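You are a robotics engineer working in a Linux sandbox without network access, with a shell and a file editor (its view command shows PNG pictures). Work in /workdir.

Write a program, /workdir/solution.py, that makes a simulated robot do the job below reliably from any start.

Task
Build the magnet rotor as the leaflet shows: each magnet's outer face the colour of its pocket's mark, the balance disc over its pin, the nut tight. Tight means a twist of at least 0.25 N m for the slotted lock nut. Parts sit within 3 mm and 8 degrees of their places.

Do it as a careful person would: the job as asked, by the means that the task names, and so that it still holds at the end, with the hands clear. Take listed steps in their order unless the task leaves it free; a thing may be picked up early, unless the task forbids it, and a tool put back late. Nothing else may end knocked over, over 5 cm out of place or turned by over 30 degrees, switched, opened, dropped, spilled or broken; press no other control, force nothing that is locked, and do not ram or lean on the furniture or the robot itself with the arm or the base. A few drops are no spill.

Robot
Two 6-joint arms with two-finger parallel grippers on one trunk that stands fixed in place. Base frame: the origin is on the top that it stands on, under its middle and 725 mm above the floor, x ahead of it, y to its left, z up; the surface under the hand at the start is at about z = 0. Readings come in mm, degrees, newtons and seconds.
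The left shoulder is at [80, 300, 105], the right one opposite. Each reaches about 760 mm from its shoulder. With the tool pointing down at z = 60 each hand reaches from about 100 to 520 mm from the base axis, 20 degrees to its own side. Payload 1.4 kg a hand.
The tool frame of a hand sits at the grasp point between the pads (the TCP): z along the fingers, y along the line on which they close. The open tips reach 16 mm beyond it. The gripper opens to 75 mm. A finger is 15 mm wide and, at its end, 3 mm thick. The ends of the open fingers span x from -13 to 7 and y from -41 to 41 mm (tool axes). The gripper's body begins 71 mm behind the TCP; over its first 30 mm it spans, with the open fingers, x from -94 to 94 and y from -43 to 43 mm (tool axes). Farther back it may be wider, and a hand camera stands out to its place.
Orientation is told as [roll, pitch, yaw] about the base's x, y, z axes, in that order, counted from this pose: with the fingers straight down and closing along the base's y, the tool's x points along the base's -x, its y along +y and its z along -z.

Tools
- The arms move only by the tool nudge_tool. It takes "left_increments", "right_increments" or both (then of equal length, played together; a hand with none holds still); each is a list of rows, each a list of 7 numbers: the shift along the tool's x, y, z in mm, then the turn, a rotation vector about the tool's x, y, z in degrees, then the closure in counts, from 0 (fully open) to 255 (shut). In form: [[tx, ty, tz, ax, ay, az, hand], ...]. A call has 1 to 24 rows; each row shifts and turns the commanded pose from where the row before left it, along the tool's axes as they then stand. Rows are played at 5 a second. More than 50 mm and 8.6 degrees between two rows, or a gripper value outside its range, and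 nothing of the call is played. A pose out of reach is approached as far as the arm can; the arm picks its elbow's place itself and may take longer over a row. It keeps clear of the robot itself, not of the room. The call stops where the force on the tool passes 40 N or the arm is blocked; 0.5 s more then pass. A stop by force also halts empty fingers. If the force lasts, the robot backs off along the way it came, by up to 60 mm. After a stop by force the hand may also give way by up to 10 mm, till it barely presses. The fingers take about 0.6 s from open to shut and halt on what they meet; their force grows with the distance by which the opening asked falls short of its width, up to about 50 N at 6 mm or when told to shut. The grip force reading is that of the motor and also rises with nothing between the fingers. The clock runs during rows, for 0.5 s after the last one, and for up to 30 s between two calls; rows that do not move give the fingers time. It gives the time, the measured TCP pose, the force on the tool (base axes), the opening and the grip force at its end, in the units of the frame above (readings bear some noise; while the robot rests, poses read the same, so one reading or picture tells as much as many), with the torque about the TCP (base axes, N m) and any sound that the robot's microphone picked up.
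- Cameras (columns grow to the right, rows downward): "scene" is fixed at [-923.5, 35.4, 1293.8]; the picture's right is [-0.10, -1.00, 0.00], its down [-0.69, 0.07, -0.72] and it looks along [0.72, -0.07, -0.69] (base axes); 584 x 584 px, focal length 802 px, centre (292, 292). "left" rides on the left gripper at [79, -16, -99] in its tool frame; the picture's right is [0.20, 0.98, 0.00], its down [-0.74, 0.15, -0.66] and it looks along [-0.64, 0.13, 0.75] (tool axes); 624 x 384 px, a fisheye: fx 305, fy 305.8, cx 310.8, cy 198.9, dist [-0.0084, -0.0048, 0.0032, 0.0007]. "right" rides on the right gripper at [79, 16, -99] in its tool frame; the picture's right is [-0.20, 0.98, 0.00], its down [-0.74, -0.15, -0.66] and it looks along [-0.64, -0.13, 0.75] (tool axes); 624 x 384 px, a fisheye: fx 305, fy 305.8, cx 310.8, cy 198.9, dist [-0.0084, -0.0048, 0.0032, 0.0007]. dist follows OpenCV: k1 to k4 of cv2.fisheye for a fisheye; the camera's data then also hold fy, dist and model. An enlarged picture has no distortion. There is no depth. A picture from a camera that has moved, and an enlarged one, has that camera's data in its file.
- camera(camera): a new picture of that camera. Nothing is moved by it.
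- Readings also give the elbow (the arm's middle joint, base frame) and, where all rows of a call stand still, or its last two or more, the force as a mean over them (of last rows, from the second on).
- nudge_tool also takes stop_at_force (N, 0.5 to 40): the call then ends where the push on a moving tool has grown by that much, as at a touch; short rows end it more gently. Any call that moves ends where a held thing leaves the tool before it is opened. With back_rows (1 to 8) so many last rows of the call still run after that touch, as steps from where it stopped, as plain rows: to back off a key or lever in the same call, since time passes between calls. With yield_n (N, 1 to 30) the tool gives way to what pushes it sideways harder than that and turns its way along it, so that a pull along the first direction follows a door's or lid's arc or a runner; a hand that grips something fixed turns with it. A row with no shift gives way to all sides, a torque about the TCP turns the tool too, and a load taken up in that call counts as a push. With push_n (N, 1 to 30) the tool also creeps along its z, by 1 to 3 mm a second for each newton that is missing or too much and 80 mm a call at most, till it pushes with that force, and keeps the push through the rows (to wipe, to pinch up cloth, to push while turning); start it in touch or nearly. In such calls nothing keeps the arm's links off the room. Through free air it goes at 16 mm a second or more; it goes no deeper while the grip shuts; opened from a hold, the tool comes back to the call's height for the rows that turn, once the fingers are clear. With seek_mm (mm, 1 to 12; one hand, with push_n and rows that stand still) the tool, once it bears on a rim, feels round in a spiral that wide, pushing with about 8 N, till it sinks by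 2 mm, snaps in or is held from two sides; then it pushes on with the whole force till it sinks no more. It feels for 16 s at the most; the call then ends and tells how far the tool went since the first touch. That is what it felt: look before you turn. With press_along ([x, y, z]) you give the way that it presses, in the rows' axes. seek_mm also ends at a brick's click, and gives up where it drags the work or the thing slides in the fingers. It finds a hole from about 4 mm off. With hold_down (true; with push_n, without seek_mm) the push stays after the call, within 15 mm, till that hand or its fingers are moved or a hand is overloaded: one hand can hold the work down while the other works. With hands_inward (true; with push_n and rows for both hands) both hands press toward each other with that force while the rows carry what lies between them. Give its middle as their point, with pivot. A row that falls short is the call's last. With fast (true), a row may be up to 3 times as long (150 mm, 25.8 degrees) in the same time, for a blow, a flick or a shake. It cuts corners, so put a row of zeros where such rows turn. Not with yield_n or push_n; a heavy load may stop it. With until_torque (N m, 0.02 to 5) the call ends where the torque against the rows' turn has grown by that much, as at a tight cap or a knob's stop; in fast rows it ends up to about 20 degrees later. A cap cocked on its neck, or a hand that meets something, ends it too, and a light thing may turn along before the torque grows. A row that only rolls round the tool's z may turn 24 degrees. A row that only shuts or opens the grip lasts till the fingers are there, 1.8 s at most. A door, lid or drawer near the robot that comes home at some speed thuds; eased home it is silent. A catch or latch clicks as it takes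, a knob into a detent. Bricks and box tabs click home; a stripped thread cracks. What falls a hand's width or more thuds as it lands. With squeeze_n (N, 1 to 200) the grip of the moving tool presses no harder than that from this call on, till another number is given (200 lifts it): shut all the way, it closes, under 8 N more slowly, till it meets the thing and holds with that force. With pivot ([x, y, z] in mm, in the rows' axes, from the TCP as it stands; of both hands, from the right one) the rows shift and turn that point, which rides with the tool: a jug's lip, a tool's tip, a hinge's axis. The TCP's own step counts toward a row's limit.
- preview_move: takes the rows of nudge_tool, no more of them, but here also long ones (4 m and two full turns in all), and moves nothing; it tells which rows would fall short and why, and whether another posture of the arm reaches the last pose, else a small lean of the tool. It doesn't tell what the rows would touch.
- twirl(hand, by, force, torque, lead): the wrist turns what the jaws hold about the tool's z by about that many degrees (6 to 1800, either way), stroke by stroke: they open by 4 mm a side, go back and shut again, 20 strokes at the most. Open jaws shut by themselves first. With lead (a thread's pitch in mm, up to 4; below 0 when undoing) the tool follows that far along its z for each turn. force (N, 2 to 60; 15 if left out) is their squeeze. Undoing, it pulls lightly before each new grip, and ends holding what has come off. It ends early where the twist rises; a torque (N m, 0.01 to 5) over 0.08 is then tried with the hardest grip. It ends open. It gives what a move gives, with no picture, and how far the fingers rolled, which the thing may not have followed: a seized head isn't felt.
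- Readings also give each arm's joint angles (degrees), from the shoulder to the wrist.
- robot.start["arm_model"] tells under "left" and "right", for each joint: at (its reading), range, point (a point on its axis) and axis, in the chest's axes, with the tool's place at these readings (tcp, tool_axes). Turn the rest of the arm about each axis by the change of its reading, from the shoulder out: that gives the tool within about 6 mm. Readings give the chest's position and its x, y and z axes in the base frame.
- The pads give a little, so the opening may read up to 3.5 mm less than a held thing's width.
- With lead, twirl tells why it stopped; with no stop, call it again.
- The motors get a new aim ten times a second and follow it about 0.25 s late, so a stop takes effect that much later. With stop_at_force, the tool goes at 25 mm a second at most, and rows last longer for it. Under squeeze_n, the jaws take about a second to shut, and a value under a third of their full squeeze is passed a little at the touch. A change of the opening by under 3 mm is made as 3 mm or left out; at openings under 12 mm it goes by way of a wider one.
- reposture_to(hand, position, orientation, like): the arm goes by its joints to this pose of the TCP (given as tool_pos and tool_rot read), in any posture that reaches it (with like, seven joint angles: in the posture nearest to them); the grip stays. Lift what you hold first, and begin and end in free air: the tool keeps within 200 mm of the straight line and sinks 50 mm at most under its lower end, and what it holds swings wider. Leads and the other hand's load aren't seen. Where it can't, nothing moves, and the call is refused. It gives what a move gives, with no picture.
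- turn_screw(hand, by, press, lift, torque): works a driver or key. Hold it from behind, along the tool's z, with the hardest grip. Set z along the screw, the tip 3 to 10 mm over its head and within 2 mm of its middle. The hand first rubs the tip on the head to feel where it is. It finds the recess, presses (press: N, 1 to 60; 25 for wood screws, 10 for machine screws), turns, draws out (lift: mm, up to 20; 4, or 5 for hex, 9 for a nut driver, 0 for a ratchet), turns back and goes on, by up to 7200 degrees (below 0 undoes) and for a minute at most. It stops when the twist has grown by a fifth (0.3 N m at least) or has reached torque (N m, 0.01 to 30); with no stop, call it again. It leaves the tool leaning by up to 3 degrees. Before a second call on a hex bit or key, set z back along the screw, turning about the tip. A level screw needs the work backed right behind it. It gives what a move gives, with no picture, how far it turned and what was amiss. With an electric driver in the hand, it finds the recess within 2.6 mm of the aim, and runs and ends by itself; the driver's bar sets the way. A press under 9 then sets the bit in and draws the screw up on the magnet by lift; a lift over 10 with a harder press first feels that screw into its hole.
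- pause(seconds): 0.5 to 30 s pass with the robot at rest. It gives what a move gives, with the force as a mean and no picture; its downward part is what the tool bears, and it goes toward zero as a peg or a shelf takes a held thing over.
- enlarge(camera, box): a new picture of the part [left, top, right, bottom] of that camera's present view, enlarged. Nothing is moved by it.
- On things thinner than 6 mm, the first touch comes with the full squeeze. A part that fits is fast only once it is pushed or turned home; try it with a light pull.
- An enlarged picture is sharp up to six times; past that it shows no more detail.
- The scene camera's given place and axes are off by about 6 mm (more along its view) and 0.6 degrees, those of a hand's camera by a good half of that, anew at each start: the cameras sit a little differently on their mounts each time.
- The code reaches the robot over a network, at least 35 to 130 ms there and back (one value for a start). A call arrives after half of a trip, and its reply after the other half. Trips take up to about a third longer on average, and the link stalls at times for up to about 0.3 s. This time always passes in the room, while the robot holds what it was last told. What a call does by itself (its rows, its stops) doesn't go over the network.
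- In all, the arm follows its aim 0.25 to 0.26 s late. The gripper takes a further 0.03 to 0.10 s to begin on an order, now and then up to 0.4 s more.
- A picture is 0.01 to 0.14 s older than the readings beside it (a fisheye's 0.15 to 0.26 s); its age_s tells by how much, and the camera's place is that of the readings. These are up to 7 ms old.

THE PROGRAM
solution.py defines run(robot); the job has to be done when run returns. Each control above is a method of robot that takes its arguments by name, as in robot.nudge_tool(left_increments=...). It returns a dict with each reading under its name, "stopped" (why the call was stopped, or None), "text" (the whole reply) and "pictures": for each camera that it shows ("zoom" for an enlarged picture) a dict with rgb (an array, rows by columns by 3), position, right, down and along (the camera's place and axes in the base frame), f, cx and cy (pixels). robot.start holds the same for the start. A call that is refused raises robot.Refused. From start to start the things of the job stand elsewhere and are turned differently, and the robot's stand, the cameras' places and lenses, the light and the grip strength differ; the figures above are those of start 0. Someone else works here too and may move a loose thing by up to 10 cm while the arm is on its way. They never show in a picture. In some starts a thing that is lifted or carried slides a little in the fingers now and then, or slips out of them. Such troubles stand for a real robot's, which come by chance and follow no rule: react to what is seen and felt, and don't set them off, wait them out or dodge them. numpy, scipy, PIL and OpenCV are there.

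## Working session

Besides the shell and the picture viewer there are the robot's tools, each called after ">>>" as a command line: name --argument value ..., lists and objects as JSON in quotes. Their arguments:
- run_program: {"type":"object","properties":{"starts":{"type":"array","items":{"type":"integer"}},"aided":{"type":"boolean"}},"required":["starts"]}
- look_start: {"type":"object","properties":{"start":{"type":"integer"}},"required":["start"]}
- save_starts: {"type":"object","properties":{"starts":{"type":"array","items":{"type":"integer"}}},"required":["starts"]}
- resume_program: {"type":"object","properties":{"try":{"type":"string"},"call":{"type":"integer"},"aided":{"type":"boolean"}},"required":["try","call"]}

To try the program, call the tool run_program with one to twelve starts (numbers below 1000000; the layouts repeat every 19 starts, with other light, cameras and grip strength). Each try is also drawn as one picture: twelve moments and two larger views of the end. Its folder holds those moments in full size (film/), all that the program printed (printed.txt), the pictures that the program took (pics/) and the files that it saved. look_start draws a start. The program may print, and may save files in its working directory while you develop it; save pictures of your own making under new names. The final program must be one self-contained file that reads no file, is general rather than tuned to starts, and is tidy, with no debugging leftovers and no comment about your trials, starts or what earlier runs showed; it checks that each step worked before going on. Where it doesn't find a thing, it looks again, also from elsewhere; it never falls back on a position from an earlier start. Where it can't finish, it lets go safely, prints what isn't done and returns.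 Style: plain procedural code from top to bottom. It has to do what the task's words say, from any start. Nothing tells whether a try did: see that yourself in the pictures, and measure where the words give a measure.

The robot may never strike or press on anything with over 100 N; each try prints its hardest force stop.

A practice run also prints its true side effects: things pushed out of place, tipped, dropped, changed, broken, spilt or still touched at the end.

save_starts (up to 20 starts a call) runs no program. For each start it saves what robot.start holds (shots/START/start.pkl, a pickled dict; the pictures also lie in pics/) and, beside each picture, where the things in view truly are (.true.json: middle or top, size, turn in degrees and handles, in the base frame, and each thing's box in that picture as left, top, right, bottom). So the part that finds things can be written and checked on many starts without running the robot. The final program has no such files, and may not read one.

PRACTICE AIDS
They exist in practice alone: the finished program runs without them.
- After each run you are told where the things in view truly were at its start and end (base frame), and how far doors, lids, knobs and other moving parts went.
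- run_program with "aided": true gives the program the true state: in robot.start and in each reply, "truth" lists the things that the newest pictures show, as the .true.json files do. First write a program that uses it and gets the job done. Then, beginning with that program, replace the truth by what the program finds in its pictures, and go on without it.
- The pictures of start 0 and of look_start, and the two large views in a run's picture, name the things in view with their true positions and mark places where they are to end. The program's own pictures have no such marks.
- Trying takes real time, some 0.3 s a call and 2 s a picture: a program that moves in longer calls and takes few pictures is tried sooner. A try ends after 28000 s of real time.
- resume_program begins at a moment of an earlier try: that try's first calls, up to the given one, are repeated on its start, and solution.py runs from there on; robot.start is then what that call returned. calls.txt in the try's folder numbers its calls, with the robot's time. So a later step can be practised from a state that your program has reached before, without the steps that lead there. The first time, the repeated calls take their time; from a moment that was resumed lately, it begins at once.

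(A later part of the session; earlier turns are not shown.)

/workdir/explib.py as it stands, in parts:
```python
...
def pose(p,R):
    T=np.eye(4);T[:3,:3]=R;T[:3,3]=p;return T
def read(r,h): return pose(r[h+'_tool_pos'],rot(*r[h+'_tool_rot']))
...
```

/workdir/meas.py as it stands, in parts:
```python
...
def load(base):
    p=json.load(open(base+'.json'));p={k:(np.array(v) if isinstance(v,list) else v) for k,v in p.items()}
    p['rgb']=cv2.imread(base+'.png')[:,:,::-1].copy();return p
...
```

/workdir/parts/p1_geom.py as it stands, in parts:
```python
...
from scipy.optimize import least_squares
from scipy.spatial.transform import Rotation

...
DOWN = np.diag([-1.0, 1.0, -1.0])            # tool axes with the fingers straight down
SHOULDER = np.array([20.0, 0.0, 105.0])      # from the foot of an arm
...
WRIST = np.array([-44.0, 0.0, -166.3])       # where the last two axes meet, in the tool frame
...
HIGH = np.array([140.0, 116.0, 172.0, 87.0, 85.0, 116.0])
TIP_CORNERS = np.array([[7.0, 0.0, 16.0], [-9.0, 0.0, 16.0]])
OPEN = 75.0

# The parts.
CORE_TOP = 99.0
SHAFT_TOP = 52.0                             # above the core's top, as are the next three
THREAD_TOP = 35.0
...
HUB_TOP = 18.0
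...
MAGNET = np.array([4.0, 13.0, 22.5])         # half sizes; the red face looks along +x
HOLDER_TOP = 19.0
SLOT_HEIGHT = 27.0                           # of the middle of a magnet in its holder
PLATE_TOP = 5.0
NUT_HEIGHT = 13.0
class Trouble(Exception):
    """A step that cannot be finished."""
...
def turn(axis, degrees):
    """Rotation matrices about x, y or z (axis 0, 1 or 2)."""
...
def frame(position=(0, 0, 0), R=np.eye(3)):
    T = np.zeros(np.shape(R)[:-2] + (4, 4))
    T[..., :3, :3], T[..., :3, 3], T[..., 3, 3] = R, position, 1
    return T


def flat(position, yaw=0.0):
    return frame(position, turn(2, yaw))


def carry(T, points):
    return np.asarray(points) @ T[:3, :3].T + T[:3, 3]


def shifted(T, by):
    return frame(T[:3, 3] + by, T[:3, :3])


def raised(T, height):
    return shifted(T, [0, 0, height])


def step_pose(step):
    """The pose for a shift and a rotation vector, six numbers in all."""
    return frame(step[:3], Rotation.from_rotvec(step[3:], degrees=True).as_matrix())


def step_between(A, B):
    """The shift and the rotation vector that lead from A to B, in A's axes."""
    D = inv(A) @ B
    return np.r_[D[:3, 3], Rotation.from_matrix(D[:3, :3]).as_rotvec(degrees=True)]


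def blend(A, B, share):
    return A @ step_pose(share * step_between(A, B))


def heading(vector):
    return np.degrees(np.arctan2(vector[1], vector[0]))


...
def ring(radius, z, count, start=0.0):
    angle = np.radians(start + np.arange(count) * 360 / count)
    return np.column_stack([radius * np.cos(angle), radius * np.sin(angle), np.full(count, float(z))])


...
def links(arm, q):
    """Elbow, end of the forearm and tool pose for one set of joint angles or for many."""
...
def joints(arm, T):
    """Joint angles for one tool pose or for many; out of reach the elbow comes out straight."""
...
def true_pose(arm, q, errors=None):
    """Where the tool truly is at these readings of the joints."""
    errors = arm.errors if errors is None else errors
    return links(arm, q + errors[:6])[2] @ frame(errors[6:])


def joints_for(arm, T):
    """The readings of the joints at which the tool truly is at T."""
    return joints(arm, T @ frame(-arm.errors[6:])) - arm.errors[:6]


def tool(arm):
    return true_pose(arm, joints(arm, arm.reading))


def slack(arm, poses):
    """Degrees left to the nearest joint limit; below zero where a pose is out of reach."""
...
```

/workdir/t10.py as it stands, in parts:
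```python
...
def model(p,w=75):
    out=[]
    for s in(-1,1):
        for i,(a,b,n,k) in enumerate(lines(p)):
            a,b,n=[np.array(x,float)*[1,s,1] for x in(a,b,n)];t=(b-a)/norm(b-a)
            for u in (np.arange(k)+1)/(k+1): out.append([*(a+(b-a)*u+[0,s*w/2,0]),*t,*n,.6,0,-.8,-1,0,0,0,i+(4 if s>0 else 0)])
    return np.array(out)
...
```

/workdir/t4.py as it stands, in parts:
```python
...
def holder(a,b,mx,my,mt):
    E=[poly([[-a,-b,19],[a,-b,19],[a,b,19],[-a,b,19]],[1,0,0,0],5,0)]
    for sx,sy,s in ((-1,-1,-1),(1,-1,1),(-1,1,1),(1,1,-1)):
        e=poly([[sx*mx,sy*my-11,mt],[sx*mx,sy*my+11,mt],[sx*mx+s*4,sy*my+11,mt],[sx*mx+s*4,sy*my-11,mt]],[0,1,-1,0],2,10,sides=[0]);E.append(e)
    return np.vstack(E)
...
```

View /workdir/tmp/a.png

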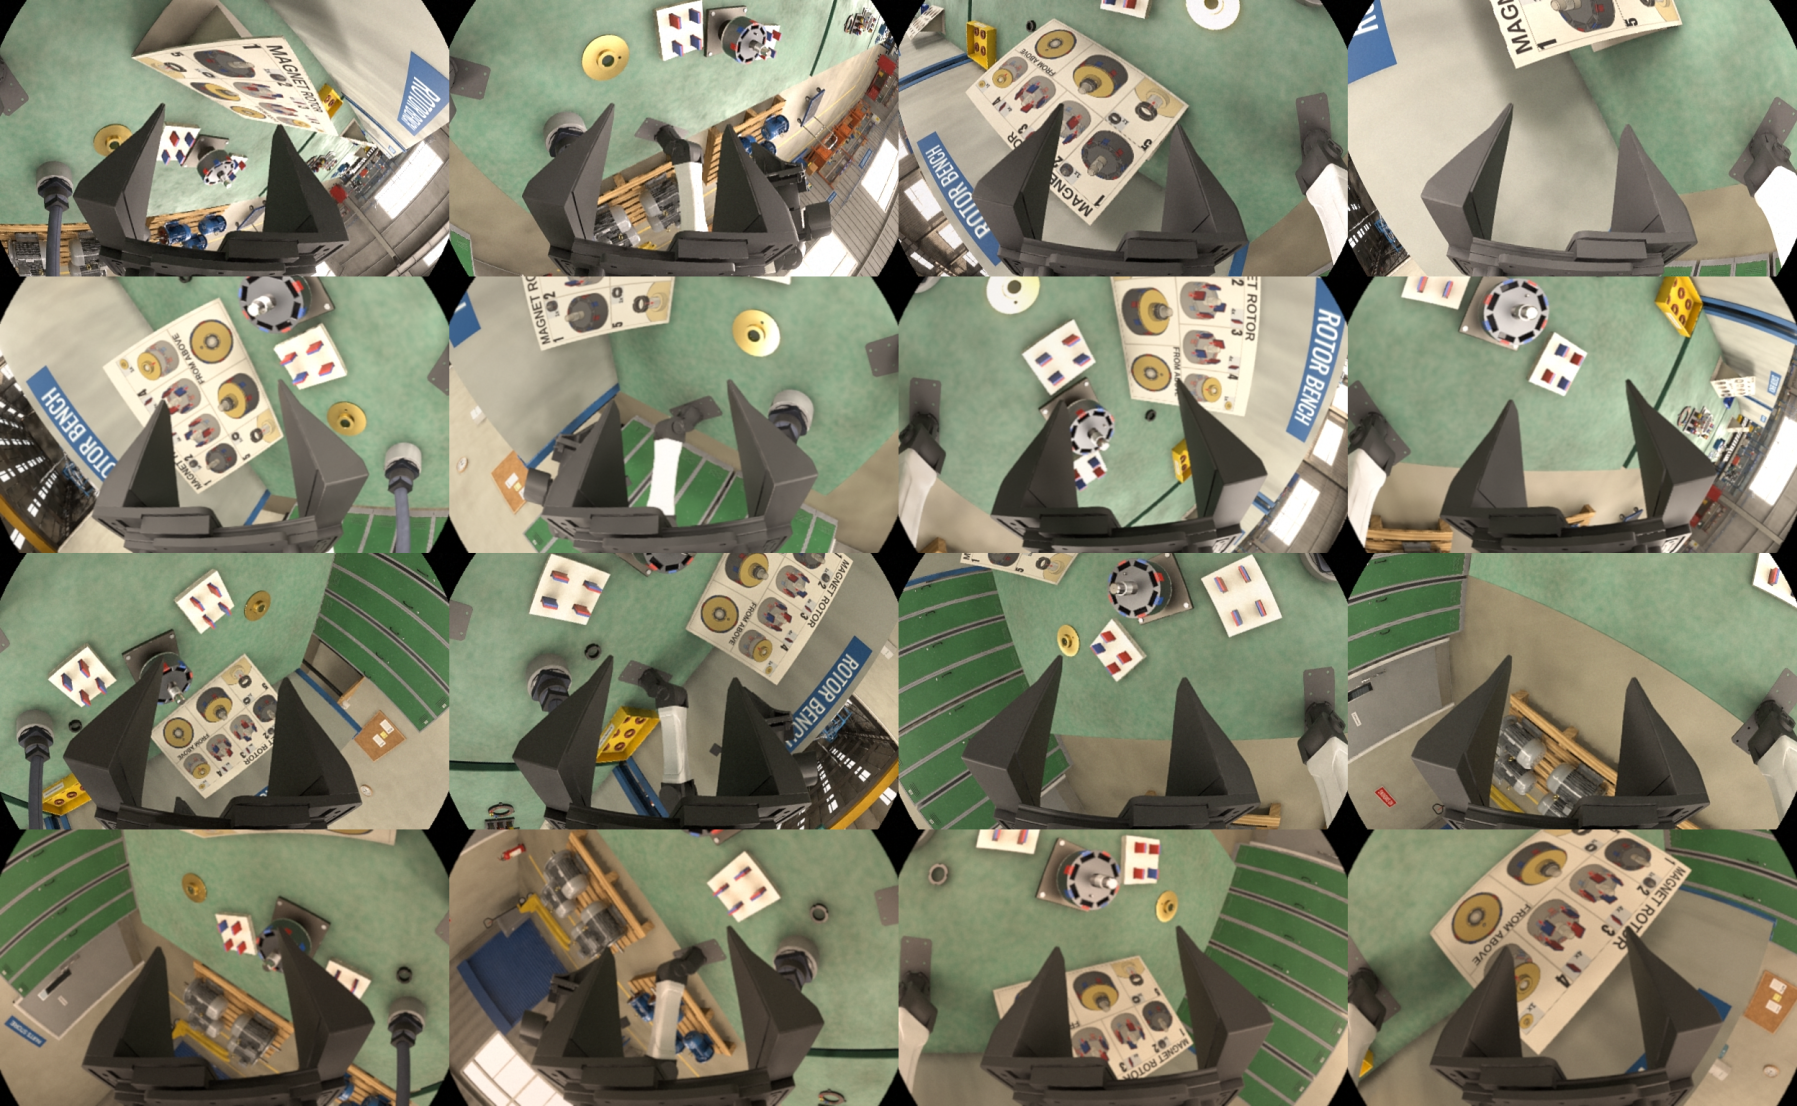

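```bash
cd /workdir && cat > parts/p2_motion.py <<'E'


# ---------------------------------------------------------------- clearance

def hand_spheres(arm, opening):
    """Spheres that fill the hand, as x, y, z and radius in the tool frame."""
    fingers = [[x, side * (opening / 2 + out), z, radius] for x, out, z, radius in FINGER for side in (-1, 1)]
    camera = [[79, arm.mount[1, 3], -99, 18], [45, 0.7 * arm.mount[1, 3], -105, 12], [15, 0, -110, 14]]
    return np.array(fingers + camera + PALM, float)


def link_spheres(arm, q):
    """Centres of spheres of LINK_RADIUS along the links, and the tool poses."""
    elbow, forearm_end, T = links(arm, q)
    shoulder = arm.foot + turn(2, q[..., 0]) @ SHOULDER
    wrist = T[..., :3, 3] + T[..., :3, :3] @ WRIST
    outward = (turn(2, q[..., 0]) @ turn(1, q[..., 1:4].sum(-1) - 180))[..., 0]
    centres = [shoulder + s * (elbow - shoulder) for s in (0.4, 0.7, 1.0)]
    centres += [elbow + s * (forearm_end - elbow) for s in (0.25, 0.5, 0.75, 1.0)]
    return np.stack(centres + [wrist, wrist + 60 * outward], -2), T


def blocks_of(thing):
    """Upright rounded boxes round a thing: x, y, yaw, half sizes, corner radius, bottom, top."""
    T = thing.pose
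    if T[2, 2] < 0.9:
        return [[*T[:2, 3], 0, 0, 0, thing.kind.radius, -50, carry(T, thing.kind.hull)[:, 2].max()]]
    return [[*carry(T, [x, y, 0])[:2], heading(T[:3, 0]), half_x, half_y, radius, -50, T[2, 3] + top]
            for x, y, half_x, half_y, radius, top in thing.kind.blocks]


def obstacles(cell, arm, spare):
    other = cell.arms[arm is cell.arms[0]]
    centres, T = link_spheres(other, joints(other, other.reading))
    spheres = [(centre, LINK_RADIUS) for centre in centres]
    spheres += [(centre, 70) for centre in carry(T, [[-20, 0, -30], [-50, 0, -90], [50, 0, -99]])]
    rows = [[x, y, 0, 0, 0, radius, z - radius, z + radius] for (x, y, z), radius in spheres]
    rows += [[0, 0, 0, 0, 0, radius, -50, top] for radius, top in POLE]
    rows += [[*other.foot[:2], 0, 0, 0, 60, -50, 200]]
    for thing in cell.things:
        if thing is not spare and thing is not arm.load:
            rows += blocks_of(thing)
    return rows


def gaps(points, blocks):
    """Distance from each point to the nearest block or to the bench."""
    x, y, z = np.moveaxis(np.asarray(points, np.float32), -1, 0)
    least = z.copy()
    for bx, by, yaw, half_x, half_y, radius, bottom, top in np.array(blocks, np.float32):
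        cos, sin = np.cos(np.radians(yaw)), np.sin(np.radians(yaw))
        u, v = abs((x - bx) * cos + (y - by) * sin) - half_x, abs((y - by) * cos - (x - bx) * sin) - half_y
        side = np.hypot(u.clip(0), v.clip(0)) + np.maximum(u, v).clip(max=0) - radius
        level = np.maximum(z - top, bottom - z)
        least = np.minimum(least, np.hypot(side.clip(0), level.clip(0)) + np.maximum(side, level).clip(max=0))
    return least


def clearance(cell, arm, q, opening, spare=None, fine=False):
    """The smallest gap round the arm at each set of true joint angles.

    Fine work brings the fingertips close to things on purpose, so there their gaps count for more.
    """
    blocks = obstacles(cell, arm, spare)
    centres, T = link_spheres(arm, q)
    spheres = hand_spheres(arm, opening)
    if arm.load is not None and not fine:
        points = carry(arm.hold, arm.load.kind.hull)
        spheres = np.vstack([spheres, np.column_stack([points, np.zeros(len(points))])])
    points = np.einsum("nij,sj->nsi", T[:, :3, :3], spheres[:, :3]) + T[:, None, :3, 3]
    hand = gaps(points, blocks + [[*arm.foot[:2], 0, 0, 0, 55, -50, 250]]) - spheres[:, 3]
    if fine:
        hand *= np.clip(25 / spheres[:, 3], 1, 10)
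    return np.minimum(hand.min(1), gaps(centres, blocks).min(1) - LINK_RADIUS)


def comfort(cell, arm, poses, opening, rise=0.0, spare=None):
    """How easily the arm works at each tool pose and above it; below zero where it cannot."""
    poses = np.asarray(poses)
    score = np.minimum(4 * np.minimum(slack(arm, poses), slack(arm, raised(poses, rise))) - 8, 25)
    for height in {0.0, rise}:
        fit = score > 0
        if fit.any():
            q = joints(arm, raised(poses[fit], height))
            score[fit] = np.minimum(score[fit], clearance(cell, arm, q, opening, spare, fine=True))
    return score


# ---------------------------------------------------------------- moving

def listen(cell, reply):
    for arm in cell.arms:
        roll, pitch, yaw = reply[arm.name + "_tool_rot"]
        arm.reading = frame(reply[arm.name + "_tool_pos"], turn(2, yaw) @ turn(1, pitch) @ turn(0, roll) @ DOWN)
        arm.width = reply[arm.name + "_width"]
        arm.moment = np.array(reply[arm.name + "_moment"])


def play(cell, arm, path, rest=0, **options):
    """Command these sets of joint readings, one a row. Tells whether the arm got through them."""
    poses = list(links(arm, np.reshape(path, (-1, 6)))[2])
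    poses += [poses[-1] if poses else arm.command] * rest
    closure = int(round(255 * (1 - arm.opening / OPEN)))
    for first in range(0, len(poses), 24):
        batch = [arm.command] + poses[first:first + 24]
        rows = [[*step_between(A, B).tolist(), closure] for A, B in zip(batch, batch[1:])]
        reply = cell.robot.nudge_tool(**{arm.name + "_increments": rows}, **options)
        listen(cell, reply)
        arm.command = batch[-1]
        behind = step_between(arm.reading, arm.command)
        if reply["stopped"] or "out of reach" in reply["text"] or norm(behind[:3]) > 35 or norm(behind[3:]) > 10:
            arm.command = arm.reading
            return False
    return True


def paced(arm, corners, millimetres, degrees):
    """Joint angles along the straight lines between these, spaced by the tool's travel."""
    path = []
    for a, b in zip(corners, corners[1:]):
        T = links(arm, np.linspace(a, b, 13))[2]
        steps = np.array([step_between(A, B) for A, B in zip(T, T[1:])])
        count = 12 * max(norm(steps[:, :3], axis=1).max() / millimetres, norm(steps[:, 3:], axis=1).max() / degrees)
        path += list(np.linspace(a, b, int(np.ceil(count)) + 1)[1:])
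    return np.reshape(path, (-1, 6))


def swing(cell, arm, corners, millimetres=35.0, degrees=8.0, rest=1, **options):
    """Move by the joints through these readings."""
    corners = [joints(arm, arm.command)] + [q + arm.lag for q in corners]
    return play(cell, arm, paced(arm, corners, millimetres, degrees), rest, **options)


def glide(cell, arm, T, millimetres=10.0, rest=0, **options):
    """Move straight to a true tool pose."""
    start = tool(arm)
    shares = np.linspace(0, 1, 2 + int(norm(T[:3, 3] - start[:3, 3]) / 25))[1:]
    return swing(cell, arm, [joints_for(arm, blend(start, T, s)) for s in shares], millimetres, 5.0, rest, **options)


def settle(cell, arm, T, tolerance, point=(0, 0, 0), tries=8):
    """Work against the joints' friction until a point of the tool frame lies where it would at T."""
    goal = joints_for(arm, T)
    for _ in range(tries):
        miss = (carry(T, point) - carry(tool(arm), point)) * [1, 1, 0.7]
        if norm(miss) < tolerance and norm(step_between(tool(arm), T)[3:]) < 1.5:
            return True
        arm.lag = np.clip(arm.lag + goal - joints(arm, arm.reading), -3, 3)
        swing(cell, arm, [goal], rest=1)
    return False


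def route(cell, arm, goal):
    """Joint readings through which the arm gets to the goal: as low a way as stays well clear."""
    start = joints(arm, arm.reading)
    wanted = min(25.0, clearance(cell, arm, np.array([start, goal]) + arm.errors[:6], arm.opening).min() - 1)
    ways = []
    for first, second in sorted(itertools.product((0, 0.08, 0.2, 0.4, 0.7, 1), repeat=2), key=sum):
        corners = [q + share * np.r_[0, ALOFT - q[1:5], 0] for q, share in ((start, first), (goal, second))] + [goal]
        path = np.vstack([np.linspace(a, b, 2 + int(abs(b - a).max())) for a, b in zip([start] + corners, corners)])
        gap = clearance(cell, arm, path + arm.errors[:6], arm.opening)
        if gap.min() >= wanted and (gap < 25).sum() <= 8:
            return corners
        ways.append((gap.min() < min(wanted, 5), (25 - gap).clip(0).sum(), corners))
    blocked, _, corners = min(ways, key=lambda way: way[:2])
    if blocked:
        raise Trouble(f"the {arm.name} arm finds no clear way")
    return corners


def travel(cell, arm, goal):
    """Go through free air to these joint readings."""
    arm.lag = np.zeros(6)
    if not swing(cell, arm, route(cell, arm, goal), 35.0 if arm.load is None else 28.0):
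        raise Trouble(f"the {arm.name} arm was stopped on its way")


def set_opening(cell, arm, opening, **options):
    arm.opening = min(opening, OPEN)
    play(cell, arm, [], rest=3, **options)


def park(cell, arm):
    if abs(joints(arm, arm.reading) - PARKED).max() > 5:
        travel(cell, arm, PARKED)
E
python3 - <<'E'
s=open('/workdir/parts/p1_geom.py').read()
s=s.replace("""TIP_CORNERS = np.array([[7.0, 0.0, 16.0], [-9.0, 0.0, 16.0]])
OPEN = 75.0
""","""PARKED = np.array([0.0, -35.0, 100.0, 82.0, 0.0, 0.0])
ALOFT = np.array([-15.0, 75.0, 85.0, 0.0])   # middle joints that hold the hand above everything
OPEN = 75.0
TIP_CORNERS = np.array([[6.5, 0.0, 16.0], [-5.0, 0.0, 16.0]])
FINGER = [(5, 1.5, 14, 2), (-3.5, 1.5, 14, 2), (4, 2.3, 5, 3.5), (-10, 2.3, 5, 3.5), (2.5, 3.5, -7, 5),
          (-19, 3.5, -7, 5), (0, 7, -22, 8), (-15, 7, -22, 8), (-29, 7, -22, 8), (-4, 12, -40, 13),
          (-24, 12, -40, 13), (-46, 10, -40, 13), (-6, 15, -58, 18), (-35, 15, -58, 18), (-62, 10, -55, 16),
          (-85, 10, -55, 16)]                # spheres: x, distance outside the pad, z, radius
PALM = [[-22, -24, -82, 24], [-22, 24, -82, 24], [-74, -24, -82, 24], [-74, 24, -82, 24], [-44, 0, -120, 42]]
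LINK_RADIUS = 48.0
POLE = [(58, 55), (45, 120), (32, 900)]      # radius and top of the trunk's foot, clamp and tube
""")
s=s.replace("return frame(T[:3, 3] + by, T[:3, :3])","return frame(T[..., :3, 3] + by, T[..., :3, :3])")
open('/workdir/parts/p1_geom.py','w').write(s)
E
python3 - <<'E'
import pickle
r=pickle.load(open('/workdir/shots/0/start.pkl','rb'))
print(r.keys()); print({k:(v if k!='rgb' else v.shape) for k,v in r['pictures']['left'].items()})
L=pickle.load(open('/workdir/runs/010_start113/log.pkl','rb'))
t,r,l=L[1]; print(r.keys(), r['text'][:300], r['pictures'].keys(), {k:(v if k!='rgb' else v.shape) for k,v in r['pictures']['zoom'].items()}); print(l['text'])
E
```

```text
dict_keys(['stopped', 'text', 'time', 'left_tool_pos', 'left_tool_rot', 'left_force', 'left_moment', 'left_width', 'left_gripper_force', 'left_joint angles', 'left_elbow', 'right_tool_pos', 'right_tool_rot', 'right_force', 'right_moment', 'right_width', 'right_gripper_force', 'right_joint angles', 'right_elbow', 'chest position', 'chest axes', 'pictures', 'arm_model'])
{'position': array([188.4, 280.3, 227.4]), 'right': array([-0.1762,  0.9787, -0.1053]), 'down': array([0.337 , 0.1605, 0.9278]), 'along': array([ 0.9249,  0.128 , -0.3581]), 'f': 305.0, 'cx': 310.8, 'cy': 198.9, 'fy': 305.8, 'dist': array([-0.0084, -0.0048,  0.0032,  0.0007]), 'model': 'fisheye', 'age_s': 0.222, 'rgb': (384, 624, 3)}
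dict_keys(['stopped', 'text', '2.71 times; it has an f, cx and cy of its own', 'truth', 'pictures']) 2.71 times; it has an f, cx and cy of its own dict_keys(['zoom']) {'position': array([100.6, 284. , 295. ]), 'right': array([-0.1735,  0.979 , -0.1073]), 'down': array([0.2541, 0.1498, 0.9555]), 'along': array([ 0.9515,  0.1385, -0.2747]), 'f': 826.9, 'cx': 306.5, 'cy': 382.0, 'age_s': 0.201, 'rgb': (624, 624, 3)}
time: 5.2
left_tool_pos: [221.3, 301.0, 256.1]
left_tool_rot: [0.3, -33.5, 0.1]
left_force: [1.6, -2.5, 2.0]
left_mean force: [1.21, -2.01, 3.04]
left_moment: [0.0, -0.03, 0.09]
left_width: 74.9
left_gripper_force: 0.1
left_joint angles: [0.0, -34.8, 0.0, 99.5, 81.8, 90.3, 0.0]
left_elbow: [-71.0, 300.0, 322.0]
right_tool_pos: [384.7, -221.9, 129.0]
right_tool_rot: [0.1, 1.2, 0.0]
right_force: [0.3, -0.1, 0.5]
right_mean force: [0.16, -0.13, 0.34]
right_moment: [-0.01, 0.01, -0.02]
right_width: 74.9
right_gripper_force: 0.1
right_joint angles: [11.8, 24.8, 0.0, 73.6, 82.8, 89.7, 11.8]
right_elbow: [188.0, -273.0, 344.9]
left joints allow a turn about the tool's z of: [130.0, -120.0]
chest position: [-0.1, 0.1, 104.9]
chest axes: [[1.0, 0.0, 0.0], [0.0, 1.0, 0.0], [0.0, 0.0, 1.0]]
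```

```bash
cd /workdir && cat > parts/p3_models.py <<'E'


# ---------------------------------------------------------------- the parts' shapes
# An edge model has a row for each sample: its point, the edge's direction, the way to its
# inner side, the normal of the face that shows it, and how the colour changes inwards.

RED, BLUE, DARK, BRIGHT, ANY = np.array([[0, 1, 0, 0], [0, 0, 1, 0], [-1, 0, 0, 0], [1, 0, 0, 0], [0, 0, 0, 0]], float)
UP = np.array([0.0, 0.0, 1.0])


def line(a, b, inward, facing, colour, spacing=2.5):
    a, b = np.array(a, float), np.array(b, float)
    count = int(norm(b - a) / spacing + 0.5)
    points = a + np.outer((np.arange(count) + 0.5) / max(count, 1), b - a)
    return np.hstack([points, np.tile(np.r_[(b - a) / norm(b - a), inward, facing, colour], (count, 1))])


def panel(corners, colour):
    """The edges of a flat face whose corners run anticlockwise."""
    corners = np.array(corners, float)
    facing = np.cross(corners[1] - corners[0], corners[2] - corners[1])
    facing /= norm(facing)
    return np.vstack([line(a, b, np.cross(facing, b - a) / norm(b - a), facing, colour)
                      for a, b in zip(corners, np.roll(corners, -1, 0))])


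def circle(radius, z, count, colour=ANY, foot=False):
    """A level circle: the rim of a top face, or the foot of a round wall."""
    out, up = ring(1, 0, count), np.tile(UP, (count, 1))
    sides = [up, out] if foot else [-out, up]
    return np.hstack([ring(radius, z, count), np.cross(up, out), *sides, np.tile(colour, (count, 1))])


def outline(eye, corners, colour=ANY, spacing=2.5):
    """The silhouette of a convex body as seen from the eye."""
    middle = corners.mean(0)
    axes = np.linalg.svd([middle - eye])[2]
    seen = (corners - eye) @ axes.T
    rim = corners[ConvexHull(seen[:, 1:] / seen[:, :1]).vertices]
    lines = []
    for a, b in zip(rim, np.roll(rim, -1, 0)):
        inward = np.cross(eye - a, b - a)
        inward *= np.sign(inward @ (middle - a)) / norm(inward)
        lines.append(line(a, b, inward, (eye - a) / norm(eye - a), colour, spacing))
    return np.vstack(lines)


def placed(edges, T):
    directions = edges[:, 3:12].reshape(-1, 3, 3) @ T[:3, :3].T
    return np.hstack([carry(T, edges[:, :3]), directions.reshape(-1, 9), edges[:, 12:]])


def box(half, bevel=0.0, centre=(0, 0, 0)):
    signs = np.array(list(itertools.product((-1, 1), repeat=3)))
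    return np.unique(np.vstack([signs * (half - bevel * (1 - axis)) for axis in np.eye(3)]), axis=0) + centre


def drum(radius, bottom, top, count=24):
    return np.vstack([ring(radius, bottom, count), ring(radius, top, count)])


def unhidden(edges, eye, bodies, margin):
    """The edges that none of these convex bodies, grown by the margin, hides from the eye."""
    for body in bodies:
        planes = ConvexHull(body).equations
        start = planes[:, :3] @ eye + planes[:, 3] - margin
        rate = (edges[:, :3] - eye) @ planes[:, :3].T + 1e-9
        enter = np.where(rate < 0, -start / rate, 0).max(1)
        leave = np.where(rate > 0, -start / rate, 1).min(1)
        edges = edges[enter >= np.minimum(leave, 1)]
    return edges


def finger_edges(width):
    lines = []
    for side in (-1, 1):
        for a, b, inward in (((6, 0, 15.7), (-3.5, 0, 15.7), (0, 0, -1)),
                             ((-6.62, 0, 13), (-19.68, 0, -2), (1, 0, 0)),
                             ((6.7, 1.4, 16), (6.7, 3, 16), (0, 0, -1)),
                             ((7, 3.08, 13), (7, 6.81, -8), (0, -side, 0))):
            a, b = ((x, side * (width / 2 + out), z) for x, out, z in (a, b))
            lines.append(line(a, b, inward, (0.6, 0, -0.8), DARK, 0.7 if a[2] == 16 else 2.0))
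    return np.vstack(lines)


def finger_bodies(width):
    levels = [[(7, 3, 16), (-5, 3, 16), (7, 7, -10), (-27, 6, -10)],
              [(7, 7, -10), (-27, 6, -10), (7, 34, -62), (-72, 30, -62)]]
    return [np.array([(x, side * (width / 2 + t), z) for x, out, z in level for t in (0, out)])
            for level in levels for side in (-1, 1)]


def core_edges(eye):
    parts = [circle(55, -0.6, 60), circle(8.1, SHAFT_TOP, 20)]
    for index in range(8):
        colour = BLUE if index % 2 else RED
        top = panel([(49.56, -8.18, 0), (54.11, -8.18, 0), (54.11, 8.18, 0), (49.56, 8.18, 0)], colour)
        side = panel([(55.3, -7.35, -17.1), (55.3, 7.35, -17.1), (55.3, 7.35, -1.3), (55.3, -7.35, -1.3)], colour)
        parts.append(placed(np.vstack([top, side]), flat((0, 0, 0), 45 * index)))
    return unhidden(np.vstack(parts), eye, [drum(11, 0, SHAFT_TOP - 2, 10)], 0)


def magnet_edges(eye):
    """The silhouette, and the seam where the red half meets the blue one."""
    edges = outline(eye, box(MAGNET, 0.6), spacing=1.5)
    edges[:, 12:] = np.where(edges[:, :1] > 0, RED, BLUE)
    _, y, z = MAGNET
    seams = [line((0, s * y, 1 - z), (0, s * y, z - 1), (1, 0, 0), (0, s, 0), (RED - BLUE) / 2, 1.5) for s in (-1, 1)]
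    seams += [line((0, 1 - y, s * z), (0, y - 1, s * z), (1, 0, 0), (0, 0, s), (RED - BLUE) / 2, 1.5) for s in (-1, 1)]
    return np.vstack([edges] + seams)


def holder_edges(eye, slots):
    """The white block and the magnets that stand in these slots."""
    magnets = [box(MAGNET - [0, 0, 8], 0.6, slot + [0, 0, 8]) for slot in slots]
    edges = np.vstack([outline(eye, HOLDER.hull, BRIGHT, 4)] + [outline(eye, magnet, ANY, 3) for magnet in magnets])
    return unhidden(edges[(edges[:, 2] < 20) | (edges[:, 2] > 21.5)], eye, magnets, -0.3)


def disc_edges(eye):
    edges = np.vstack([circle(50, PLATE_TOP - 0.2, 80), circle(50, 0.2, 80, foot=True), circle(20.7, HUB_TOP, 36),
                       circle(21, PLATE_TOP, 36, foot=True), circle(12.5, HUB_TOP, 30)])
    return unhidden(edges, eye, [drum(21, PLATE_TOP, HUB_TOP, 16)], -0.5)


def nut_edges(eye):
    return np.vstack([outline(eye, drum(19, 0.2, NUT_HEIGHT - 0.2, 48), ANY, 2),
                      circle(18.8, NUT_HEIGHT, 40), circle(12.7, NUT_HEIGHT, 40)])


def kind_of(name, edges, hull, blocks, level, period, tilt_error):
    """Blocks are x, y, half sizes, corner radius and top; the period is that of its outline's turn."""
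    middle = (hull.max(0) + hull.min(0)) / 2
    return SimpleNamespace(name=name, edges=edges, hull=hull, blocks=blocks, level=level, period=period,
                           tilt_error=tilt_error, middle=middle, radius=norm(hull - middle, axis=1).max())


SLOTS = np.array([[x, y, SLOT_HEIGHT] for x in (-24, 24) for y in (-32, 32)])
CORE = kind_of("rotor core", core_edges, np.vstack([drum(55, -18, 0), ring(10, SHAFT_TOP, 6)]),
               [(0, 0, 0, 0, 55, 0), (0, 0, 0, 0, 12, THREAD_TOP), (0, 0, 0, 0, 10, SHAFT_TOP), (0, 0, 0, 0, 92, -82)],
               CORE_TOP, 90, 0.2)
HOLDER = kind_of("magnet holder", holder_edges, box(np.array([55, 60, HOLDER_TOP / 2]), 0.6, (0, 0, HOLDER_TOP / 2)),
                 [(0, 0, 55, 60, 0, HOLDER_TOP)], 0.0, 180, 0.4)
BAR = kind_of("magnet", magnet_edges, box(MAGNET), [(0, 0, 4, 13, 0, 22.5)], None, 360, None)
DISC = kind_of("balance disc", disc_edges, np.vstack([drum(50, 0, PLATE_TOP, 16), ring(21, HUB_TOP, 12)]),
               [(0, 0, 0, 0, 50, PLATE_TOP), (0, 0, 0, 0, 21, HUB_TOP)], 0.0, 0, 0.5)
NUT = kind_of("lock nut", nut_edges, drum(19, 0, NUT_HEIGHT, 12), [(0, 0, 0, 0, 19, NUT_HEIGHT)], 0.0, 0, 2.0)
LEAFLET = kind_of("leaflet", None, np.array([(x, y, z) for x in (-210, 210) for y, z in ((-96, 0), (57, 265), (96, 0))]),
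                  [(0, 9.5 * step + 10, 215, 116 - 9.5 * step, 10, 33 * step + 38) for step in range(8)], 0.0, 360, 0.5)
E
cat > parts/p4_vision.py <<'E'


# ---------------------------------------------------------------- seeing

def view_of(picture, pose, bodies=()):
    """A picture as brightness, redness, blueness and greenness, with its camera and what is in the way."""
    red, green, blue = np.moveaxis(cv2.GaussianBlur(picture["rgb"].astype(np.float32), (0, 0), 1.0), -1, 0)
    total = red + green + blue + 30
    features = np.dstack([np.log(total) / 4, (red - green) / total, (blue - red) / total,
                          (2 * green - red - blue) / total])
    return SimpleNamespace(rgb=picture["rgb"], features=features, pose=pose, bodies=list(bodies),
                           f=np.array([picture["f"], picture.get("fy", picture["f"])]),
                           centre=np.array([picture["cx"], picture["cy"]]) - 0.5, dist=picture.get("dist"))


def pixels(lens, local):
    """Where points in the camera's axes lie in its picture."""
    if lens.dist is None:
        return lens.centre + lens.f * local[..., :2] / np.maximum(local[..., 2:], 1)
    off_axis = norm(local[..., :2], axis=-1, keepdims=True) + 1e-9
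    angle = np.arctan2(off_axis, local[..., 2:])
    return lens.centre + lens.f * local[..., :2] / off_axis * angle * np.polyval([*lens.dist[::-1], 1], angle**2)


def project(view, points):
    return pixels(view, (points - view.pose[:3, 3]) @ view.pose[:3, :3])


def inside(view, uv):
    return ((uv > 3) & (uv < np.array(view.features.shape[1::-1]) - 4)).all(-1)


def sample(image, uv):
    grid = np.float32(uv).reshape(-1, uv.shape[-2], 2)
    values = cv2.remap(image, grid[..., 0], grid[..., 1], cv2.INTER_LINEAR, borderMode=cv2.BORDER_REPLICATE)
    return values.reshape(uv.shape[:-1] + image.shape[2:])


def scale_at(view, point):
    """Pixels to a millimetre."""
    return view.f[0] / max((point - view.pose[:3, 3]) @ view.pose[:3, 2], 30)


def hand_view(arm, picture, with_load=True):
    T = tool(arm)
    bodies = [carry(T, body) for body in finger_bodies(arm.width)]
    if arm.load is not None and with_load:
        bodies.append(carry(T @ arm.hold, arm.load.kind.hull))
    return view_of(picture, T @ arm.mount, bodies)


def close_up(cell, arm, points, margin=0.0, with_load=True):
    """An enlarged picture of these points and what lies round them; None if they are out of sight."""
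    points = np.vstack([points + margin * step for step in ring(1, 0, 8)])
    uv = pixels(arm.lens, carry(inv(tool(arm) @ arm.mount), points))
    if inside(arm.lens, uv).mean() < 0.3:
        return None
    size = np.array(arm.lens.features.shape[1::-1])
    low, high = (uv.min(0) - 4).clip(0, size - 24), (uv.max(0) + 4).clip(24, size)
    reply = cell.robot.enlarge(camera=arm.name, box=[int(value) for value in (*low, *high)])
    return hand_view(arm, reply["pictures"]["zoom"], with_load)


def visible_edges(view, model, T):
    eye = view.pose[:3, 3]
    edges = unhidden(placed(model(carry(inv(T), eye)), T), eye, view.bodies, 0.8)
    sight = eye - edges[:, :3]
    facing = (sight * edges[:, 9:12]).sum(1) > 0.2 * norm(sight, axis=1)
    return placed(edges[facing & inside(view, project(view, edges[:, :3]))], inv(T))


def edge_normals(view, edges):
    """Each edge's place in the picture, and the way across it to its inner side."""
    uv = project(view, edges[:, :3])
    along, inward = (project(view, edges[:, :3] + 0.1 * edges[:, k:k + 3]) - uv for k in (3, 6))
    across = along[:, ::-1] * [-1, 1] / (norm(along, axis=1, keepdims=True) + 1e-9)
    return uv, across * np.sign((inward * across).sum(1, keepdims=True))


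def contrast(change, colours):
    return np.where(colours.any(-1), (change * colours).sum(-1), norm(change, axis=-1))


def best_match(view, model, poses, shifts, spacing):
    """Of all these poses, each moved by each shift, the one whose edges show the most contrast."""
    reach = max(1.0, 0.6 * spacing * scale_at(view, poses[0][:3, 3]))
    features = cv2.GaussianBlur(view.features, (0, 0), 0.6 * reach)
    best, most = poses[0], -np.inf
    for T in poses:
        edges = placed(visible_edges(view, model, T), T)
        edges = edges[::1 + len(edges) // 120]
        if len(edges) < 15:
            continue
        across = reach * edge_normals(view, edges)[1]
        uv = project(view, edges[:, :3] + shifts[:, None])
        change = sample(features, uv + across) - sample(features, uv - across)
        score = (contrast(change, edges[:, 12:]).clip(-0.1, 0.1) * inside(view, uv)).mean(1)
        if score.max() > most:
            best, most = shifted(T, shifts[score.argmax()]), score.max()
    return best


def grid(spacing, *spans):
    axes = [spacing * np.arange(-int(span / spacing), int(span / spacing) + 1) for span in spans]
    return np.stack(np.meshgrid(*axes, indexing="ij"), -1).reshape(-1, len(spans))


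def find_edges(view, edges, reach):
    """For each edge the nearest strong step within so many pixels: its place, normal and whether there is one."""
    uv, across = edge_normals(view, edges)
    reach = max(3, int(reach))
    offsets = np.arange(-reach - 1, reach + 2)
    profile = sample(view.features, uv[:, None] + across[:, None] * offsets[:, None])
    steps = contrast(profile[:, 2:] - profile[:, :-2], edges[:, None, 12:])
    rows = np.arange(len(edges))
    peak = (np.minimum(steps, 0.064 + 0.2 * steps) * (1 - 0.5 * (offsets[1:-1] / reach)**2)).argmax(1)
    for _ in range(2):
        peak = peak.clip(1, 2 * reach - 1)
        peak += np.argmax([steps[rows, peak + k] for k in (-1, 0, 1)], axis=0) - 1
    found = (peak > 0) & (peak < 2 * reach)
    peak = peak.clip(1, 2 * reach - 1)
    before, top, after = (steps[rows, peak + k] for k in (-1, 0, 1))
    offset = peak - reach + np.clip(0.5 * (before - after) / np.minimum(before - 2 * top + after, -1e-9), -1, 1)
    return uv + across * offset[:, None], across, found & (top > 0.02)


def fit_edges(view, model, guess, spread, reaches=(3, 2, 1.2, 0.8)):
    """The pose that lays a model on the picture's edges, and the share of its edges that are borne out.

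    The spread tells how far each of the six parts of a step may well lead from the guess.
    """
    T, scale, prior = guess, scale_at(view, guess[:3, 3]), np.array(spread, float)**-2
    nudges = [step_pose(0.01 * unit) for unit in np.eye(6)]
    for reach in reaches:
        edges = visible_edges(view, model, T)
        if len(edges) < 20:
            return guess, 0.0
        seen, across, found = find_edges(view, placed(edges, T), reach * scale)

        def misses(pose):
            return ((seen - project(view, carry(pose, edges[:, :3]))) * across).sum(1) / scale

        for width in (0.5 * reach, 0.5 * reach, 0.3 * reach, 0.3 * reach):
            miss = misses(T)
            slope = np.column_stack([(miss - misses(T @ nudge)) / 0.01 for nudge in nudges])
            weighted = slope.T * found / (1 + (miss / width)**2)**2 / (2 * width)**2
            T = T @ step_pose(np.linalg.solve(weighted @ slope + np.diag(prior),
                                              weighted @ miss - prior * step_between(guess, T)))
    return T, np.mean(found & (abs(misses(T)) < max(0.5, 1 / scale)))


def colours_at(view, points):
    """1 where the picture is red, -1 where it is blue, else 0."""
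    _, red, blue, _ = np.moveaxis(sample(view.features, project(view, points)), -1, 0)
    return 1.0 * ((red > 0.09) & (red > -0.7 * blue)) - 1.0 * (blue > 0.09)


def painted(view, T, lowest=-22.0):
    """How well a magnet at T bears out the colours: 1 fully, -1 if they are swapped; None if it is hidden."""
    spots = [line((2 * x, -9, 22.5), (2 * x, 9, 22.5), UP, UP, ANY) for x in (-1, 1)]
    for x, y in itertools.product((-1, 1), repeat=2):
        spots.append(line((2 * x, 13 * y, lowest), (2 * x, 13 * y, 22), UP, (0, y, 0), ANY, 6))
        spots.append(line((4 * x, 6 * y, lowest), (4 * x, 6 * y, 22), UP, (x, 0, 0), ANY, 4))
    spots = visible_edges(view, lambda eye: np.vstack(spots), T)
    if len(spots) < 6:
        return None
    return np.mean(colours_at(view, carry(T, spots[:, :3])) * np.sign(spots[:, 0]))


# ---------------------------------------------------------------- measuring

def calibrate_camera(cell, arm):
    """Find where the camera truly sits from the outline of the open fingers."""
    T = tool(arm)
    edges = finger_edges(arm.width)
    view = close_up(cell, arm, carry(T, edges[:, :3]), 8)
    view.bodies = []
    shifts = grid(1.0, 10, 10, 7) * [1, 1, 2] @ view.pose[:3, :3].T
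    guess = best_match(view, lambda eye: edges, [T], shifts, 1.5)
    seen, quality = fit_edges(view, lambda eye: edges, guess, (9, 9, 9, 0.01, 0.01, 0.01), (2, 1.2, 0.8))
    if quality > 0.7:
        arm.mount = inv(seen) @ T @ arm.mount
    return quality > 0.7


def levelled(T, height):
    return flat([*T[:2, 3], height], heading(T[:3, 0]))


def calibrate_arm(cell, arm):
    """Fit the joints' errors to all that the arm has seen: things stand level, and the core stays put."""
    q = np.array([sighting.q for sighting in arm.sightings])
    seen = np.array([sighting.seen for sighting in arm.sightings])
    level = np.array([sighting.level for sighting in arm.sightings])
    tilt_error = np.array([sighting.kind.tilt_error for sighting in arm.sightings])
    core = np.array([sighting.kind is CORE for sighting in arm.sightings])
    error = 0.3 + norm(seen[:, :3, 3], axis=1) / 250

    def misses(errors):
        T = true_pose(arm, q, errors) @ seen
        parts = [errors / np.r_[[2.0] * 6, [0.7] * 3], (T[:, 2, 3] - level) / error,
                 np.degrees(T[:, 0, 2]) / tilt_error, np.degrees(T[:, 1, 2]) / tilt_error]
        if core.any():
            middle = np.average(T[core], axis=0, weights=error[core]**-2)
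            parts += [((T[core, :2, 3] - middle[:2, 3]) / error[core, None]).ravel(),
                      np.degrees(T[core, :3, 0] @ middle[:3, 1]) / 0.25]
        return np.concatenate(parts)

    arm.errors = least_squares(misses, arm.errors, loss="soft_l1", f_scale=2).x
    for thing in cell.things:
        if thing.sighting in arm.sightings:
            thing.pose = levelled(true_pose(arm, thing.sighting.q) @ thing.sighting.seen, thing.sighting.level)
    for thing in cell.things:
        if thing.holder is not None:
            thing.pose = thing.holder.pose @ thing.slot


def new_thing(kind, pose, holder=None, slot=None):
    return SimpleNamespace(kind=kind, pose=pose, holder=holder, slot=slot, sighting=None, fitted=False)


def note(cell, arm, thing, T):
    """Take in that a level thing was seen at T. Returns its pose by the arm's improved calibration."""
    seen = inv(tool(arm)) @ T
    thing.sighting = SimpleNamespace(q=joints(arm, arm.reading), seen=seen, kind=thing.kind, level=thing.kind.level)
    arm.sightings.append(thing.sighting)
    calibrate_arm(cell, arm)
    return tool(arm) @ seen
E
sed -i 's/^from scipy.spatial.transform import Rotation/from scipy.spatial import ConvexHull\nfrom scipy.spatial.transform import Rotation/' parts/p1_geom.py
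```

```text
(no output)
```

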